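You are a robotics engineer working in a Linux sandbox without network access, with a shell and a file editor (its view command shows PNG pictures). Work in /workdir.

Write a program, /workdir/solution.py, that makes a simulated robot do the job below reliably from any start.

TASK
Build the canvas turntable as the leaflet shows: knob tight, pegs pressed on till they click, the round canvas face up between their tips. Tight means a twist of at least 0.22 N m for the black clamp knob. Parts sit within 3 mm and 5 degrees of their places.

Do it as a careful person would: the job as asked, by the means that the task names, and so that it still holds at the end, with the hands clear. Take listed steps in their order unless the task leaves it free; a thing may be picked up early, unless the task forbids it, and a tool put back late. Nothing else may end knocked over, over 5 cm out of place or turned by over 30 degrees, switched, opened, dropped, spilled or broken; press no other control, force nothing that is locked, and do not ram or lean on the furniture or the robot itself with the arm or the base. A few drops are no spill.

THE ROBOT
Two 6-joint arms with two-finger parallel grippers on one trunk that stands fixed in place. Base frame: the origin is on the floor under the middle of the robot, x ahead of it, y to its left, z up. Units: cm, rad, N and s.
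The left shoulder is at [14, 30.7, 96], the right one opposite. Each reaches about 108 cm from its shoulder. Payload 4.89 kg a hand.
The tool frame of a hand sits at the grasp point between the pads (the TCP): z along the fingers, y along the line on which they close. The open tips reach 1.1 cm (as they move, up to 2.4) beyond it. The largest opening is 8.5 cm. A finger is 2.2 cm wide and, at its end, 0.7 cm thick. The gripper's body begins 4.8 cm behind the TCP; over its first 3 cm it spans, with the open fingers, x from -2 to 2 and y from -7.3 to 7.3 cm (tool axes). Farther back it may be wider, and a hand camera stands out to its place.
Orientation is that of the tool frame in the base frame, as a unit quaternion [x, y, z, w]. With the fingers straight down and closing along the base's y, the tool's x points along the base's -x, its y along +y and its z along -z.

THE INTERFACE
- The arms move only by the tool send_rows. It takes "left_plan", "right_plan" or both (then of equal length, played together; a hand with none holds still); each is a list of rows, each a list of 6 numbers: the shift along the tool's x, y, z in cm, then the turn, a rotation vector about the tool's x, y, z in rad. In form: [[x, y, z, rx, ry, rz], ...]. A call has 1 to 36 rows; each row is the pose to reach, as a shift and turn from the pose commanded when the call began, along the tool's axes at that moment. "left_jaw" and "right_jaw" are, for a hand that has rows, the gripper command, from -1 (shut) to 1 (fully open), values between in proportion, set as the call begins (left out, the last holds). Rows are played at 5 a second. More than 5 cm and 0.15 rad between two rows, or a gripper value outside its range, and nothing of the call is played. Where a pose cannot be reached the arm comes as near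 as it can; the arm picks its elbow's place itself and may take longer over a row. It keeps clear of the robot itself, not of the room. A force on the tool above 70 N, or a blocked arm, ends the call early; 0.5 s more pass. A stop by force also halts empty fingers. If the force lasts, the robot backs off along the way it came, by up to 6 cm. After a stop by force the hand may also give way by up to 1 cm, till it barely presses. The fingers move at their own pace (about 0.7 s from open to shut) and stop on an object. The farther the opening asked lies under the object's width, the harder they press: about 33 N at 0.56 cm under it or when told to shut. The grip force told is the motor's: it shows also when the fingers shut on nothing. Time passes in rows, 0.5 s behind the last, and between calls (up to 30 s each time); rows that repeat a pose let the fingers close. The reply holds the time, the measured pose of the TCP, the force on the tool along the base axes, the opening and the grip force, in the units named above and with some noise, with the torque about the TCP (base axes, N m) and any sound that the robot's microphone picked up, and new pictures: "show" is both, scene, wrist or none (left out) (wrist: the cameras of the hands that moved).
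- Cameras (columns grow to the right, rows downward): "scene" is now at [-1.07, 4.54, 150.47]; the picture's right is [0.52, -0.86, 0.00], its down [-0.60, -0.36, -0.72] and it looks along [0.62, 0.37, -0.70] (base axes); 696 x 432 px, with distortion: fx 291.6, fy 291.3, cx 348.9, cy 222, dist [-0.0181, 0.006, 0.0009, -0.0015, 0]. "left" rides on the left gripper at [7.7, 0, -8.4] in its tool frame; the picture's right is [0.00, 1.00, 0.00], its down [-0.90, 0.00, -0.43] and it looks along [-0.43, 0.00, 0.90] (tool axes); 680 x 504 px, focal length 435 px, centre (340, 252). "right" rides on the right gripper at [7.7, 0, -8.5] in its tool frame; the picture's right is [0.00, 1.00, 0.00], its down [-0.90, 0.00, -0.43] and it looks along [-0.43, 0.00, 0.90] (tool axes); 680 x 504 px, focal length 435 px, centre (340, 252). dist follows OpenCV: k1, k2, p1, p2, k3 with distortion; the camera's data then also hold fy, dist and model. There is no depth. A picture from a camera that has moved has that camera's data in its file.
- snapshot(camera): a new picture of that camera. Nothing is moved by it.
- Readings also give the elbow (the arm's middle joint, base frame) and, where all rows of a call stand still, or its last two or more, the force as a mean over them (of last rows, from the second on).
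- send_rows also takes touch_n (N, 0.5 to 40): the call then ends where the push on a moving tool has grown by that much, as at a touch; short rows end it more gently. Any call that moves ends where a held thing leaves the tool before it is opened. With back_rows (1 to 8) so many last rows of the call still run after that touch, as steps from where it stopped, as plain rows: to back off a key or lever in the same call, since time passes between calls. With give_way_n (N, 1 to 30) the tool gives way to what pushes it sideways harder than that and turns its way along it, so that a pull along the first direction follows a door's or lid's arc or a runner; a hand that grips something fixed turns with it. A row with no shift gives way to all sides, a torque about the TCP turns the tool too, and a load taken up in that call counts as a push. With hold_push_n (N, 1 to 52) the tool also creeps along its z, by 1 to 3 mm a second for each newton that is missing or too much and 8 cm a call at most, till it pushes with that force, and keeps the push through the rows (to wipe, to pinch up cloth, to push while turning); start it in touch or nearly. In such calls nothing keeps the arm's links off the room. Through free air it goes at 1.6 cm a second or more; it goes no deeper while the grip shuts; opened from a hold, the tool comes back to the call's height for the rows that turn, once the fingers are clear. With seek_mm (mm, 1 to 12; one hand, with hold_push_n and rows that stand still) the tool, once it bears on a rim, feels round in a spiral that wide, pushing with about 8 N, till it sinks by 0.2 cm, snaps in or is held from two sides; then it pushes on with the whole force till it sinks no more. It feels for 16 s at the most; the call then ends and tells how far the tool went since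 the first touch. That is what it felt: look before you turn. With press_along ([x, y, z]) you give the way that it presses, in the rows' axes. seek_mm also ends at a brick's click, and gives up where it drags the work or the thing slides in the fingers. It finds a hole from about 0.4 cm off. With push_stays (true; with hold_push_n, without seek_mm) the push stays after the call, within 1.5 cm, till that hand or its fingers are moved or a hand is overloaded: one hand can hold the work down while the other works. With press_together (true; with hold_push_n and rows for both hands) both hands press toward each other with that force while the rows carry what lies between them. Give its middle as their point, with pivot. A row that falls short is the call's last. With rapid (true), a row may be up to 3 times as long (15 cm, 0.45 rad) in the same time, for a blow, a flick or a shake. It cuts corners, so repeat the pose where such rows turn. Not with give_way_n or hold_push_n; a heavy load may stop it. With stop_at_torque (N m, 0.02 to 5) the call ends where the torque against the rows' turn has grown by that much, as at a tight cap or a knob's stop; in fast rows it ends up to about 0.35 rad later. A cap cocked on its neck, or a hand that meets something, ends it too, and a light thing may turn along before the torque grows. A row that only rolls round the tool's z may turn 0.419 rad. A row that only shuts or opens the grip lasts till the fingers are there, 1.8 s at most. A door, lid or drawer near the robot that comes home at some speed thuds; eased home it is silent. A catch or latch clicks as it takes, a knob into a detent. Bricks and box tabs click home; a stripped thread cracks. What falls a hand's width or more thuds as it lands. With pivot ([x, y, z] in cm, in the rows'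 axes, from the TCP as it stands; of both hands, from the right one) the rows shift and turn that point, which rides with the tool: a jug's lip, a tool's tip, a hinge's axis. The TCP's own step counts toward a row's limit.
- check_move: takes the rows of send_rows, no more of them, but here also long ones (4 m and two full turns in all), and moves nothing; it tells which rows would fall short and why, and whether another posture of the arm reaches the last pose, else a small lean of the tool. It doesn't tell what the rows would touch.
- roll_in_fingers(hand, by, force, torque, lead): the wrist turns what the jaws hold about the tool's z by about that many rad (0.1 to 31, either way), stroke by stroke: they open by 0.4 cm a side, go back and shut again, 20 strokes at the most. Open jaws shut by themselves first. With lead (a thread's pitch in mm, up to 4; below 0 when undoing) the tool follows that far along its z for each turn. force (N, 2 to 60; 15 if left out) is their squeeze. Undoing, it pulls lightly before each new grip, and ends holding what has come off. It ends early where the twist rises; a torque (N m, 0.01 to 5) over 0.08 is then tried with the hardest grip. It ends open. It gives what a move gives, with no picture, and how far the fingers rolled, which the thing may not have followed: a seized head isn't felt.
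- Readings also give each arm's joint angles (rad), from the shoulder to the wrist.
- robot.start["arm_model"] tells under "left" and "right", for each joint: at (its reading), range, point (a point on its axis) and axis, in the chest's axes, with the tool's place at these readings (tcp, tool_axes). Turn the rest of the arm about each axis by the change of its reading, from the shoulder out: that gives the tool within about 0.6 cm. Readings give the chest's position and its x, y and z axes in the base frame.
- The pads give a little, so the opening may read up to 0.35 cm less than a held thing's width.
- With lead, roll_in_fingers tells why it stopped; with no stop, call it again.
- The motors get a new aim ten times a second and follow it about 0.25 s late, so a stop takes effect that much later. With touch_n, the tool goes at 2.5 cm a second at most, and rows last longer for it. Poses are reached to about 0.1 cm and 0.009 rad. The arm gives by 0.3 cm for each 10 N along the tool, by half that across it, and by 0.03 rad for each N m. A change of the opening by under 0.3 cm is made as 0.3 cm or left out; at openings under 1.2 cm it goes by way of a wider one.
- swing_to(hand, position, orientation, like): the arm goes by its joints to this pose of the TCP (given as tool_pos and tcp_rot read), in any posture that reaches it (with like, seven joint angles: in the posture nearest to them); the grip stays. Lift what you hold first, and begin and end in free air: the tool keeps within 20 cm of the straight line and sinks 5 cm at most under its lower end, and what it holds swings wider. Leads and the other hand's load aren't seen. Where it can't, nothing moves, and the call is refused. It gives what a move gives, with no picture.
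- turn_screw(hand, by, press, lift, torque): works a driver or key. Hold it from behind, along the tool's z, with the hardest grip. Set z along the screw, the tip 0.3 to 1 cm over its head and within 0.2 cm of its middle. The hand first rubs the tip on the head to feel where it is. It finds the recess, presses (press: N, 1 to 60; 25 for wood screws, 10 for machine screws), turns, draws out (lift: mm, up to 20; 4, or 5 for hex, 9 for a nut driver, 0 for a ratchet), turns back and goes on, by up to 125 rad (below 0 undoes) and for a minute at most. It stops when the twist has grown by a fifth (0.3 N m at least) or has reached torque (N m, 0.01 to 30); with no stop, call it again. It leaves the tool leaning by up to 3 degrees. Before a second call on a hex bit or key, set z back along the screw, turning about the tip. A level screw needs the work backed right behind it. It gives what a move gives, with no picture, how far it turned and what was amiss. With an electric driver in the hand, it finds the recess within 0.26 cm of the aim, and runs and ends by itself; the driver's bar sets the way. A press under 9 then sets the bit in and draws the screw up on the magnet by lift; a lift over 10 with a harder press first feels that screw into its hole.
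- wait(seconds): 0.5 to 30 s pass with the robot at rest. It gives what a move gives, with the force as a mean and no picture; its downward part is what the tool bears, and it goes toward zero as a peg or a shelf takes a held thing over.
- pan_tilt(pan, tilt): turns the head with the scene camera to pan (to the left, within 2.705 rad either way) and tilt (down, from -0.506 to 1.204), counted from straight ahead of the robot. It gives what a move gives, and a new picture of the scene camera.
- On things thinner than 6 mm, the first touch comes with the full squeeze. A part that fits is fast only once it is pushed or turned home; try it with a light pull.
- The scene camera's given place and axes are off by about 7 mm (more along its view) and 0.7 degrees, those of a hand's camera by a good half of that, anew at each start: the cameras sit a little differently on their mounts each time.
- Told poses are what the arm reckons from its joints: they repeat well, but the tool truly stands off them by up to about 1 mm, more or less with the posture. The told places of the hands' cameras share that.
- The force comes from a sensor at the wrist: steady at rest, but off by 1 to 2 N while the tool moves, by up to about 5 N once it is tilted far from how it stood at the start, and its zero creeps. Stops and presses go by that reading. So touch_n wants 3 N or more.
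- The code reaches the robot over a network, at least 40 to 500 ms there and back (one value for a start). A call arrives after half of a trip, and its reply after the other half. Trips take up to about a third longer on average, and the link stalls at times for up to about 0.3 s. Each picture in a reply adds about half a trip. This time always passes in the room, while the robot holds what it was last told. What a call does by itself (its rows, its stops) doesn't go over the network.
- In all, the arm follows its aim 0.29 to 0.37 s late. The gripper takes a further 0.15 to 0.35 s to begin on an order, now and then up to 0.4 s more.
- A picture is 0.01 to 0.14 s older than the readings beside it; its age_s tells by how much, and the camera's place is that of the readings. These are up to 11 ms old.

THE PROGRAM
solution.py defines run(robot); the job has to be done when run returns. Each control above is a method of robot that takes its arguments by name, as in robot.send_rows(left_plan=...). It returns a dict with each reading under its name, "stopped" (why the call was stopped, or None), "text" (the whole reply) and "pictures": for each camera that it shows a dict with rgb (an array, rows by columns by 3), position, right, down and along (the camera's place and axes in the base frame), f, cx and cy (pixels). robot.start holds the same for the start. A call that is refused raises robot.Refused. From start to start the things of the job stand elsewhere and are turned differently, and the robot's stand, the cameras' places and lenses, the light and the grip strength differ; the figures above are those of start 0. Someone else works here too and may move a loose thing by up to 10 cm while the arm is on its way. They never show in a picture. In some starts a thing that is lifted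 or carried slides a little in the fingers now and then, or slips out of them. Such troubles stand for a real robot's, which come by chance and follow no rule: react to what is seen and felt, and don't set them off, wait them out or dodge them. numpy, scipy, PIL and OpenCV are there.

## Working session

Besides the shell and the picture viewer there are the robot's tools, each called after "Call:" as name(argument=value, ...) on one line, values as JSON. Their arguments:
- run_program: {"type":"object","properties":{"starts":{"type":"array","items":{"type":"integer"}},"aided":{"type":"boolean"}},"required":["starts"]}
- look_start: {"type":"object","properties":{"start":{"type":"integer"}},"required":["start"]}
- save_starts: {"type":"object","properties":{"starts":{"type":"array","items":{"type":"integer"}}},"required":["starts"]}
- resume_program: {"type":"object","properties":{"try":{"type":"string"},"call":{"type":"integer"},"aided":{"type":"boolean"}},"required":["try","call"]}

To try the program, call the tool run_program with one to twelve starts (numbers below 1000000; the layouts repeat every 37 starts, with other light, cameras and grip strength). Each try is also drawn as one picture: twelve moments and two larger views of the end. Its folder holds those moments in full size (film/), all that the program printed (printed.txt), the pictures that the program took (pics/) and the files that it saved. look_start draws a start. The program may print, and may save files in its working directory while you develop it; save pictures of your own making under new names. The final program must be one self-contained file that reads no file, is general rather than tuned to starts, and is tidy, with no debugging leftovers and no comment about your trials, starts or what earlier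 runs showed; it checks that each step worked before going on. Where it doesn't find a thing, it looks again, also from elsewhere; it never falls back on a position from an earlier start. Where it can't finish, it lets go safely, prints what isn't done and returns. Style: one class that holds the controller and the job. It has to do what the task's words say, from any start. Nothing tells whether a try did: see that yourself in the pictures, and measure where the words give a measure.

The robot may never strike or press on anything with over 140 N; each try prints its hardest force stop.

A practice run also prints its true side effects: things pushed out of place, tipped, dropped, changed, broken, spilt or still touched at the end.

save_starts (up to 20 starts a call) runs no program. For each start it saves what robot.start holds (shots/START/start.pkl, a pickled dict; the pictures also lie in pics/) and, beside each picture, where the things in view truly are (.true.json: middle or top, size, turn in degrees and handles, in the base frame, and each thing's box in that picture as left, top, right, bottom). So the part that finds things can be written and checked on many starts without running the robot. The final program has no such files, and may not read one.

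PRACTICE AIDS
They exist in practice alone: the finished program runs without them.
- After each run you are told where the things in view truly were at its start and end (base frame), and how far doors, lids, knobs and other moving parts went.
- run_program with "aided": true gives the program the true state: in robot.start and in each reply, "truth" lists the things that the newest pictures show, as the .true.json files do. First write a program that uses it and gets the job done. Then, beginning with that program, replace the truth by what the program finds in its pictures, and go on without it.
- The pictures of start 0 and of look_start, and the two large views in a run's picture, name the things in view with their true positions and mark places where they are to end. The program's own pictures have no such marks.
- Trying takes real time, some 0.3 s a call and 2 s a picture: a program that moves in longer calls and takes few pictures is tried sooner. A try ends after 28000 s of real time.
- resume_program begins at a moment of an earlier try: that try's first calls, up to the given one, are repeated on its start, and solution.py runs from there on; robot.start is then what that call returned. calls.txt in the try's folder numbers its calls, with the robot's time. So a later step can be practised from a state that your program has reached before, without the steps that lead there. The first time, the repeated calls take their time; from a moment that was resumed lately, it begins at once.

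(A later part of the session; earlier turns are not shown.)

Call:
run_program(starts=[101,104,108,110,112,113,114,115], aided=true)

```text
start 101: the program ran to its end; ended at 484 s after 211 calls; force stops 0; side effects: none; picture: runs/031_start101/film.png
truly, at the start (base frame, cm): turntable foot middle [61.1, 53.8, 77.2], turned -81.0 degrees; ball bearing middle [72.7, 32.4, 75.4], turned -44.0 degrees; aluminium platter middle [50.9, 73.5, 78.7], turned -25.0 degrees; purple turntable arm middle [34.9, 66.2, 76.6], turned -135.0 degrees; purple turntable arm middle [38.7, 62.4, 76.6], turned -135.0 degrees; purple turntable arm middle [42.5, 58.6, 76.6], turned 45.0 degrees; yellow clamp ring middle [78.3, 27.0, 75.5], turned -44.0 degrees; round blank canvas middle [88.2, 35.4, 79.7], turned -44.0 degrees; black clamp knob middle [84.5, 20.9, 75.8], turned -44.0 degrees; orange canvas peg middle [68.1, 26.4, 77.2], turned -44.0 degrees; orange canvas peg middle [72.0, 22.6, 77.2], turned -44.0 degrees; orange canvas peg middle [75.8, 18.9, 77.2], turned -44.0 degrees; orange canvas peg middle [79.7, 15.1, 77.2], turned -44.0 degrees; arm board middle [42.8, 70.3, 75.4], turned -45.0 degrees
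truly, at the end (base frame, cm): turntable foot middle [61.1, 53.8, 77.2], turned -81.0 degrees; bronze thrust washer middle [79.9, 62.6, 74.2], turned 33.0 degrees; ball bearing middle [72.7, 32.4, 75.4], turned -44.0 degrees; aluminium platter middle [50.9, 73.5, 78.7], turned -25.0 degrees; purple turntable arm middle [31.1, 70.1, 76.6], turned 45.0 degrees; yellow clamp ring middle [78.3, 27.0, 75.5], turned -44.0 degrees; round blank canvas middle [88.2, 35.4, 79.7], turned -44.0 degrees; black clamp knob middle [84.5, 20.9, 75.8], turned -44.0 degrees; orange canvas peg middle [68.1, 26.4, 77.2], turned -44.0 degrees; orange canvas peg middle [72.0, 22.6, 77.2], turned -44.0 degrees; orange canvas peg middle [75.8, 18.9, 77.2], turned -44.0 degrees; orange canvas peg middle [79.7, 15.1, 77.2], turned -44.0 degrees; turntable leaflet middle [89.6, 71.1, 87.3], turned -44.0 degrees; arm board middle [42.8, 70.3, 75.4], turned -45.0 degrees; canvas board middle [83.0, 30.1, 76.4], turned -44.0 degrees
The washer slipped from the fingers.
washer FAILED@31 The washer slipped from the fingers.
washer FAILED@45 The washer slipped from the fingers.
washer FAILED@59 The washer slipped from the fingers.
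washer FAILED@73 The washer slipped from the fingers.
washer FAILED@87 washer FAILED@98 The washer isn't to be found.
washer FAILED@118 The washer isn't to be found.
washer FAILED@142 The washer isn't to be found.
washer FAILED@166 washer FAILED@180 washer FAILED@189 The washer isn't to be found.
washer FAILED@209 Stopped: the washer won't go into its place. Not done: washer, bearing, platter, arm, arm, arm, arm, ring, knob, peg, peg, peg, peg, canvas.

start 104: the program ran to its end; ended at 830 s after 414 calls; force stops 0; side effects: none; picture: runs/031_start104/film.png
truly, at the start (base frame, cm): turntable foot middle [59.8, 49.8, 77.2], turned -58.0 degrees; bronze thrust washer middle [41.2, 81.4, 75.9], turned -43.0 degrees; ball bearing middle [73.8, 33.3, 75.4], turned -51.0 degrees; aluminium platter middle [50.8, 73.7, 78.7], turned -23.0 degrees; purple turntable arm middle [31.1, 69.6, 76.6], turned 47.0 degrees; purple turntable arm middle [35.1, 65.9, 76.6], turned -133.0 degrees; purple turntable arm middle [39.0, 62.2, 76.6], turned -133.0 degrees; purple turntable arm middle [43.0, 58.5, 76.6], turned 47.0 degrees; yellow clamp ring middle [78.7, 27.3, 75.5], turned -51.0 degrees; round blank canvas middle [89.5, 34.6, 79.7], turned -51.0 degrees; black clamp knob middle [84.2, 20.5, 75.8], turned -51.0 degrees; orange canvas peg middle [68.5, 27.8, 77.2], turned -51.0 degrees; orange canvas peg middle [72.0, 23.7, 77.2], turned -51.0 degrees; orange canvas peg middle [75.4, 19.5, 77.2], turned -51.0 degrees; orange canvas peg middle [78.8, 15.3, 77.2], turned -51.0 degrees; arm board middle [42.8, 70.3, 75.4], turned -43.0 degrees
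truly, at the end (base frame, cm): turntable foot middle [59.8, 49.8, 77.2], turned -58.0 degrees; aluminium platter middle [59.8, 49.8, 81.4], turned -30.0 degrees; purple turntable arm middle [54.9, 52.7, 82.1], turned 149.0 degrees; purple turntable arm middle [56.9, 44.9, 82.1], turned -119.0 degrees; round blank canvas middle [59.8, 49.7, 86.7], turned -57.0 degrees; orange canvas peg middle [66.9, 45.6, 84.4], turned -77.0 degrees; orange canvas peg middle [64.0, 56.9, 84.4], turned 28.0 degrees; orange canvas peg middle [52.7, 54.0, 84.4], turned -76.0 degrees; orange canvas peg middle [55.7, 42.6, 84.4], turned 14.0 degrees; turntable leaflet middle [91.0, 68.4, 87.3], turned -37.0 degrees; arm board middle [42.8, 70.3, 75.4], turned -43.0 degrees; canvas board middle [83.7, 29.8, 76.4], turned -51.0 degrees
truly, parts that move: berry bottle lid turns from 0 (shut) to 150 (open) degrees: 0 at the start, 0 to 0 on the way, 0 at the end; violet bottle lid turns from 0 (shut) to 150 (open) degrees: 0 at the start, 0 to 0 on the way, 0 at the end
washer@39 bearing@58 platter@74 DROP@82 The arm slipped from the fingers.
arm FAILED@86 arm@106 arm@122 arm@140 arm@156 ring@172 knob@229 peg FAILED@235 DROP@248 The peg slipped from the fingers.
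peg FAILED@252 peg FAILED@263 peg FAILED@280 peg@302 peg@323 peg@344 peg FAILED@362 peg@384 canvas@414 The turntable is built.

start 108: the program ran to its end; ended at 1088 s after 505 calls; force stops 0; side effects: none; picture: runs/031_start108/film.png
truly, at the start (base frame, cm): turntable foot middle [63.7, 51.0, 77.2], turned -45.0 degrees; bronze thrust washer middle [41.4, 81.1, 75.9], turned -39.0 degrees; ball bearing middle [71.5, 32.2, 75.4], turned -42.0 degrees; aluminium platter middle [51.6, 74.1, 78.7], turned -19.0 degrees; purple turntable arm middle [32.2, 68.6, 76.6], turned 51.0 degrees; purple turntable arm middle [36.4, 65.2, 76.6], turned -129.0 degrees; purple turntable arm middle [40.6, 61.8, 76.6], turned -129.0 degrees; purple turntable arm middle [44.8, 58.4, 76.6], turned 51.0 degrees; yellow clamp ring middle [77.3, 27.0, 75.5], turned -42.0 degrees; round blank canvas middle [86.9, 35.8, 79.7], turned -42.0 degrees; black clamp knob middle [83.8, 21.1, 75.8], turned -42.0 degrees; orange canvas peg middle [67.2, 26.0, 77.2], turned -42.0 degrees; orange canvas peg middle [71.2, 22.4, 77.2], turned -42.0 degrees; orange canvas peg middle [75.2, 18.8, 77.2], turned -42.0 degrees; orange canvas peg middle [79.2, 15.2, 77.2], turned -42.0 degrees; arm board middle [43.9, 70.1, 75.4], turned -39.0 degrees
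truly, at the end (base frame, cm): turntable foot middle [63.7, 51.0, 77.2], turned -45.0 degrees; aluminium platter middle [63.7, 51.0, 81.4], turned -34.0 degrees; purple turntable arm middle [59.0, 54.2, 82.1], turned 146.0 degrees; purple turntable arm middle [60.5, 46.3, 82.1], turned -122.0 degrees; round blank canvas middle [63.7, 50.9, 86.6], turned -61.0 degrees; orange canvas peg middle [70.5, 46.4, 84.4], turned -138.0 degrees; orange canvas peg middle [68.2, 57.9, 84.4], turned 19.0 degrees; orange canvas peg middle [56.8, 55.6, 84.4], turned -68.0 degrees; orange canvas peg middle [59.2, 44.1, 84.4], turned 24.0 degrees; turntable leaflet middle [84.0, 74.8, 87.3], turned -48.0 degrees; canvas board middle [81.9, 30.2, 76.4], turned -42.0 degrees; arm board middle [43.9, 70.1, 75.4], turned -39.0 degrees
truly, parts that move: berry bottle lid turns from 0 (shut) to 150 (open) degrees: 0 at the start, 0 to 0 on the way, 0 at the end; violet bottle lid turns from 0 (shut) to 150 (open) degrees: 0 at the start, 0 to 0 on the way, 0 at the end
washer@42 DROP@51 The bearing slipped from the fingers.
bearing FAILED@55 bearing@89 platter@105 DROP@114 The arm slipped from the fingers.
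arm FAILED@118 arm@138 arm@154 arm@170 arm@189 ring FAILED@195 ring@215 DROP@224 The knob slipped from the fingers.
knob FAILED@230 knob@293 DROP@302 The peg slipped from the fingers.
peg FAILED@306 peg@330 peg@352 peg@372 peg FAILED@385 peg FAILED@397 peg FAILED@417 peg FAILED@436 peg FAILED@454 peg@476 canvas@505 The turntable is built.

start 110: the program ran to its end; ended at 723 s after 292 calls; force stops 0; side effects: none; picture: runs/031_start110/film.png
truly, at the start (base frame, cm): turntable foot middle [64.1, 52.2, 77.2], turned -47.0 degrees; ball bearing middle [71.8, 32.8, 75.4], turned -40.0 degrees; aluminium platter middle [50.9, 73.5, 78.7], turned -25.0 degrees; purple turntable arm middle [31.1, 70.1, 76.6], turned 45.0 degrees; purple turntable arm middle [34.9, 66.2, 76.6], turned -135.0 degrees; purple turntable arm middle [38.7, 62.4, 76.6], turned -135.0 degrees; purple turntable arm middle [42.5, 58.6, 76.6], turned 45.0 degrees; yellow clamp ring middle [77.7, 27.8, 75.5], turned -40.0 degrees; round blank canvas middle [87.0, 36.9, 79.7], turned -40.0 degrees; black clamp knob middle [84.3, 22.1, 75.8], turned -40.0 degrees; orange canvas peg middle [67.6, 26.5, 77.2], turned -40.0 degrees; orange canvas peg middle [71.7, 23.0, 77.2], turned -40.0 degrees; orange canvas peg middle [75.8, 19.5, 77.2], turned -40.0 degrees; orange canvas peg middle [79.9, 16.0, 77.2], turned -40.0 degrees; arm board middle [42.8, 70.3, 75.4], turned -45.0 degrees
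truly, at the end (base frame, cm): turntable foot middle [64.1, 52.2, 77.2], turned -47.0 degrees; aluminium platter middle [64.1, 52.2, 81.5], turned -51.0 degrees; purple turntable arm middle [47.5, 60.6, 74.9], turned -43.0 degrees; purple turntable arm middle [60.6, 56.7, 82.0], turned 126.0 degrees; purple turntable arm middle [59.6, 48.7, 82.0], turned -141.0 degrees; purple turntable arm middle [68.5, 55.8, 82.2], turned 39.0 degrees; yellow clamp ring middle [77.7, 27.8, 75.5], turned -40.0 degrees; round blank canvas middle [87.0, 36.9, 79.7], turned -40.0 degrees; black clamp knob middle [84.3, 22.1, 75.8], turned -40.0 degrees; orange canvas peg middle [67.6, 26.5, 77.2], turned -40.0 degrees; orange canvas peg middle [71.7, 23.0, 77.2], turned -40.0 degrees; orange canvas peg middle [75.8, 19.5, 77.2], turned -40.0 degrees; orange canvas peg middle [79.9, 16.0, 77.2], turned -40.0 degrees; turntable leaflet middle [93.3, 63.2, 87.3], turned -48.0 degrees; canvas board middle [82.2, 31.2, 76.4], turned -40.0 degrees; arm board middle [43.2, 70.0, 75.4], turned -44.0 degrees
washer@40 bearing@60 DROP@69 The platter slipped from the fingers.
platter FAILED@73 platter@93 arm@112 arm@128 arm@144 DROP@153 The arm slipped from the fingers.
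arm FAILED@157 arm FAILED@171 arm FAILED@182 arm FAILED@196 arm FAILED@208 arm FAILED@219 arm FAILED@237 arm FAILED@248 arm FAILED@257 arm FAILED@269 arm FAILED@278 arm FAILED@290 Stopped: the arm won't go into its place. Not done: arm, ring, knob, peg, peg, peg, peg, canvas.

start 112: the program ran to its end; ended at 853 s after 423 calls; force stops 0; side effects: none; picture: runs/031_start112/film.png
truly, at the start (base frame, cm): turntable foot middle [65.2, 53.3, 77.2], turned -49.0 degrees; bronze thrust washer middle [42.5, 80.2, 75.9], turned -39.0 degrees; ball bearing middle [71.3, 32.7, 75.4], turned -45.0 degrees; aluminium platter middle [52.7, 73.2, 78.7], turned -19.0 degrees; purple turntable arm middle [33.3, 67.7, 76.6], turned 51.0 degrees; purple turntable arm middle [37.4, 64.3, 76.6], turned -129.0 degrees; purple turntable arm middle [41.6, 60.9, 76.6], turned -129.0 degrees; purple turntable arm middle [45.8, 57.5, 76.6], turned 51.0 degrees; yellow clamp ring middle [76.8, 27.2, 75.5], turned -45.0 degrees; round blank canvas middle [86.8, 35.6, 79.7], turned -45.0 degrees; black clamp knob middle [83.0, 21.0, 75.8], turned -45.0 degrees; orange canvas peg middle [66.6, 26.7, 77.2], turned -45.0 degrees; orange canvas peg middle [70.5, 22.9, 77.2], turned -45.0 degrees; orange canvas peg middle [74.3, 19.1, 77.2], turned -45.0 degrees; orange canvas peg middle [78.1, 15.3, 77.2], turned -45.0 degrees; arm board middle [44.9, 69.2, 75.4], turned -39.0 degrees
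truly, at the end (base frame, cm): turntable foot middle [65.2, 53.4, 77.2], turned -49.0 degrees; aluminium platter middle [65.2, 53.4, 81.4], turned -36.0 degrees; purple turntable arm middle [60.6, 56.7, 82.1], turned 144.0 degrees; purple turntable arm middle [61.9, 48.8, 82.1], turned -123.0 degrees; round blank canvas middle [65.0, 53.3, 86.6], turned -62.0 degrees; orange canvas peg middle [71.9, 48.6, 84.4], turned -109.0 degrees; orange canvas peg middle [70.0, 60.1, 84.4], turned 15.0 degrees; orange canvas peg middle [58.5, 58.2, 84.4], turned -73.0 degrees; orange canvas peg middle [60.5, 46.6, 84.4], turned 20.0 degrees; turntable leaflet middle [91.2, 67.5, 87.3], turned -52.0 degrees; canvas board middle [81.5, 30.2, 76.4], turned -45.0 degrees; arm board middle [44.9, 69.2, 75.4], turned -39.0 degrees
truly, parts that move: violet bottle lid turns from 0 (shut) to 150 (open) degrees: 0 at the start, 0 to 0 on the way, 0 at the end; teal bottle lid turns from 0 (shut) to 150 (open) degrees: 0 at the start, 0 to 0 on the way, 0 at the end
washer@36 bearing@56 DROP@65 The platter slipped from the fingers.
platter FAILED@69 platter@89 DROP@98 The arm slipped from the fingers.
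arm FAILED@102 arm FAILED@120 arm@136 arm@152 arm@171 arm@187 ring@203 knob@262 DROP@271 The peg slipped from the fingers.
peg FAILED@275 peg@299 peg@319 peg@338 peg FAILED@354 peg FAILED@372 peg@393 canvas@423 The turntable is built.

start 113: the program ran to its end; ended at 768 s after 367 calls; force stops 0; side effects: none; picture: runs/031_start113/film.png
truly, at the start (base frame, cm): turntable foot middle [59.4, 48.0, 77.2], turned -76.0 degrees; bronze thrust washer middle [40.8, 81.0, 75.9], turned -41.0 degrees; ball bearing middle [72.8, 32.5, 75.4], turned -45.0 degrees; aluminium platter middle [50.9, 73.8, 78.7], turned -21.0 degrees; purple turntable arm middle [31.3, 68.8, 76.6], turned 49.0 degrees; purple turntable arm middle [35.4, 65.3, 76.6], turned -131.0 degrees; purple turntable arm middle [39.5, 61.7, 76.6], turned -131.0 degrees; purple turntable arm middle [43.6, 58.2, 76.6], turned 49.0 degrees; yellow clamp ring middle [78.4, 27.0, 75.5], turned -45.0 degrees; round blank canvas middle [88.4, 35.3, 79.7], turned -45.0 degrees; black clamp knob middle [84.5, 20.8, 75.8], turned -45.0 degrees; orange canvas peg middle [68.2, 26.6, 77.2], turned -45.0 degrees; orange canvas peg middle [72.0, 22.8, 77.2], turned -45.0 degrees; orange canvas peg middle [75.8, 18.9, 77.2], turned -45.0 degrees; orange canvas peg middle [79.6, 15.1, 77.2], turned -45.0 degrees; arm board middle [43.0, 70.0, 75.4], turned -41.0 degrees
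truly, at the end (base frame, cm): turntable foot middle [59.4, 48.0, 77.2], turned -76.0 degrees; aluminium platter middle [59.4, 48.0, 81.4], turned -33.0 degrees; purple turntable arm middle [54.7, 51.1, 82.1], turned 147.0 degrees; purple turntable arm middle [56.4, 43.2, 82.1], turned -120.0 degrees; round blank canvas middle [59.3, 47.9, 86.6], turned -59.0 degrees; orange canvas peg middle [63.8, 54.9, 84.4], turned 14.0 degrees; orange canvas peg middle [52.5, 52.5, 84.4], turned -74.0 degrees; orange canvas peg middle [55.1, 41.0, 84.4], turned 20.0 degrees; orange canvas peg middle [66.3, 43.5, 84.4], turned -68.0 degrees; turntable leaflet middle [87.3, 72.3, 87.3], turned -53.0 degrees; canvas board middle [83.1, 30.0, 76.4], turned -45.0 degrees; arm board middle [43.0, 70.0, 75.4], turned -41.0 degrees
truly, parts that move: violet bottle lid turns from 0 (shut) to 150 (open) degrees: 0 at the start, 0 to 0 on the way, 0 at the end; teal bottle lid turns from 0 (shut) to 150 (open) degrees: 0 at the start, 0 to 0 on the way, 0 at the end
washer@38 DROP@47 The bearing slipped from the fingers.
bearing FAILED@51 bearing FAILED@59 bearing@82 platter@99 arm@115 DROP@124 The arm slipped from the fingers.
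arm FAILED@128 arm@148 arm@164 arm@180 ring@196 knob@255 peg@276 peg@296 peg@316 peg@337 canvas@367 The turntable is built.

start 114: the program ran to its end; ended at 711 s after 369 calls; force stops 0; side effects: none; picture: runs/031_start114/film.png
truly, at the start (base frame, cm): turntable foot middle [64.7, 47.1, 77.2], turned -64.0 degrees; ball bearing middle [72.3, 33.6, 75.4], turned -49.0 degrees; aluminium platter middle [51.2, 74.3, 78.7], turned -20.0 degrees; purple turntable arm middle [31.8, 69.1, 76.6], turned 50.0 degrees; purple turntable arm middle [35.9, 65.6, 76.6], turned -130.0 degrees; purple turntable arm middle [40.0, 62.2, 76.6], turned -130.0 degrees; purple turntable arm middle [44.2, 58.7, 76.6], turned 50.0 degrees; yellow clamp ring middle [77.4, 27.7, 75.5], turned -49.0 degrees; round blank canvas middle [88.0, 35.4, 79.7], turned -49.0 degrees; black clamp knob middle [83.2, 21.2, 75.8], turned -49.0 degrees; orange canvas peg middle [67.2, 27.9, 77.2], turned -49.0 degrees; orange canvas peg middle [70.8, 23.9, 77.2], turned -49.0 degrees; orange canvas peg middle [74.4, 19.8, 77.2], turned -49.0 degrees; orange canvas peg middle [77.9, 15.8, 77.2], turned -49.0 degrees; arm board middle [43.4, 70.4, 75.4], turned -40.0 degrees; teal bottle lid middle [83.4, -21.6, 77.8], turned to 0.0 degrees (shut 0.0, open 150.0)
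truly, at the end (base frame, cm): turntable foot middle [64.7, 47.1, 77.2], turned -64.0 degrees; aluminium platter middle [64.6, 47.1, 81.4], turned -35.0 degrees; purple turntable arm middle [60.0, 50.4, 82.1], turned 145.0 degrees; purple turntable arm middle [61.4, 42.5, 82.1], turned -123.0 degrees; round blank canvas middle [64.6, 47.1, 86.6], turned -61.0 degrees; orange canvas peg middle [69.4, 53.8, 84.4], turned 21.0 degrees; orange canvas peg middle [58.0, 51.9, 84.4], turned -81.0 degrees; orange canvas peg middle [60.0, 40.3, 84.4], turned 12.0 degrees; orange canvas peg middle [71.4, 42.3, 84.4], turned -77.0 degrees; turntable leaflet middle [89.2, 70.5, 87.3], turned -37.0 degrees; canvas board middle [82.3, 30.5, 76.4], turned -49.0 degrees
truly, parts that move: teal bottle lid turns from 0 (shut) to 150 (open) degrees: 0 at the start, 0 to 0 on the way, 0 at the end; berry bottle lid turns from 0 (shut) to 150 (open) degrees: 0 at the start, 0 to 0 on the way, 0 at the end; gold bottle lid turns from 0 (shut) to 150 (open) degrees: 0 at the start, 0 to 0 on the way, 0 at the end; violet bottle lid turns from 0 (shut) to 150 (open) degrees: 0 at the start, 0 to 0 on the way, 0 at the end
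washer@36 bearing@52 platter@68 arm@84 The arm slipped from the fingers.
arm FAILED@95 arm@113 DROP@122 The arm slipped from the fingers.
arm FAILED@126 arm@146 arm@162 ring@178 DROP@187 The knob slipped from the fingers.
knob FAILED@191 knob@254 peg@276 peg@297 peg@318 peg@340 canvas@369 The turntable is built.

start 115: the program ran to its end; ended at 869 s after 425 calls; force stops 0; side effects: none; picture: runs/031_start115/film.png
truly, at the start (base frame, cm): turntable foot middle [59.8, 50.9, 77.2], turned -49.0 degrees; ball bearing middle [71.6, 32.9, 75.4], turned -41.0 degrees; aluminium platter middle [52.4, 73.0, 78.7], turned -22.0 degrees; purple turntable arm middle [32.7, 68.4, 76.6], turned 48.0 degrees; purple turntable arm middle [36.8, 64.8, 76.6], turned -132.0 degrees; purple turntable arm middle [40.8, 61.2, 76.6], turned -132.0 degrees; purple turntable arm middle [44.8, 57.6, 76.6], turned 48.0 degrees; yellow clamp ring middle [77.5, 27.8, 75.5], turned -41.0 degrees; round blank canvas middle [86.9, 36.8, 79.7], turned -41.0 degrees; black clamp knob middle [84.1, 22.1, 75.8], turned -41.0 degrees; orange canvas peg middle [67.4, 26.6, 77.2], turned -41.0 degrees; orange canvas peg middle [71.5, 23.1, 77.2], turned -41.0 degrees; orange canvas peg middle [75.6, 19.6, 77.2], turned -41.0 degrees; orange canvas peg middle [79.6, 16.0, 77.2], turned -41.0 degrees; arm board middle [44.5, 69.3, 75.4], turned -42.0 degrees
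truly, at the end (base frame, cm): turntable foot middle [59.8, 50.9, 77.2], turned -49.0 degrees; aluminium platter middle [59.8, 50.9, 81.4], turned -32.0 degrees; purple turntable arm middle [55.0, 53.9, 82.1], turned 149.0 degrees; purple turntable arm middle [56.8, 46.0, 82.1], turned -120.0 degrees; round blank canvas middle [59.7, 50.8, 86.6], turned -59.0 degrees; orange canvas peg middle [64.2, 57.9, 84.4], turned 19.0 degrees; orange canvas peg middle [52.8, 55.2, 84.4], turned -68.0 degrees; orange canvas peg middle [55.5, 43.8, 84.4], turned 24.0 degrees; orange canvas peg middle [66.8, 46.5, 84.4], turned -69.0 degrees; turntable leaflet middle [84.2, 76.0, 87.3], turned -34.0 degrees; arm board middle [44.5, 69.3, 75.4], turned -42.0 degrees; canvas board middle [82.0, 31.2, 76.4], turned -41.0 degrees
truly, parts that move: teal bottle lid turns from 0 (shut) to 150 (open) degrees: 0 at the start, 0 to 0 on the way, 0 at the end
DROP@28 The washer slipped from the fingers.
washer FAILED@32 washer@50 bearing@69 platter@87 DROP@96 The arm slipped from the fingers.
arm FAILED@100 arm FAILED@112 arm FAILED@128 arm@144 arm@160 arm@176 arm@192 DROP@201 The ring slipped from the fingers.
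ring FAILED@205 ring@225 DROP@234 The knob slipped from the fingers.
knob FAILED@238 knob@301 peg@323 peg@344 peg@364 peg FAILED@370 peg@395 canvas@425 The turntable is built.
```

```bash
cd /workdir && ls && ls runs 2>/dev/null | tail -20; wc -l src/*.py; cat mk.sh; cat dev/u.sh
```

```text
__pycache__
bak
dev
mk.sh
pics
runs
shots
solution.py
src
start0
tab.py
v.png
v2.png
v3.png
028_start105
028_start106
028_start107
029_start100
029_start101
029_start103
029_start104
029_start108
029_start109
029_start110
029_start111
030_start101
031_start101
031_start104
031_start108
031_start110
031_start112
031_start113
031_start114
031_start115
  665 src/a_vision.py
 1152 src/b_job.py
   99 src/c_dev.py
 1916 total
#!/bin/sh
cd /workdir
if [ "$1" = final ]; then cat src/a_vision.py src/b_job.py > solution.py; else cat src/a_vision.py src/b_job.py src/c_dev.py $2 > solution.py; fi
python3 -m py_compile solution.py && wc -l solution.py
#!/bin/sh
# very compact trace: u.sh RUN FROM TO (call numbers)
awk -v a="$2" -v b="$3" '/^#/{n=substr($1,2)+0} n>=a&&n<=b{print}' runs/$1/trace.txt | grep "^    [fgsmwp]\|STOP\|stopped\|out of reach\|heard\|=====\|DROP\|push\|set_down\|make_room" | grep -v "follow\|LOOK\|ease_off" | sed 's/stopped in row [0-9]* (left hand)/STOP/; s/<add<attempt//; s/the force on the tool changed.*//; s/ j7 [-0-9.]*//; s/sup \[[^]]*\]//; s/left hand out of reach, approached as far as the arm can/OOR/; s/ t[0-9.]* / /; s/ Mz[-0-9.]*//; s/  */ /g' | cut -c1-150
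```

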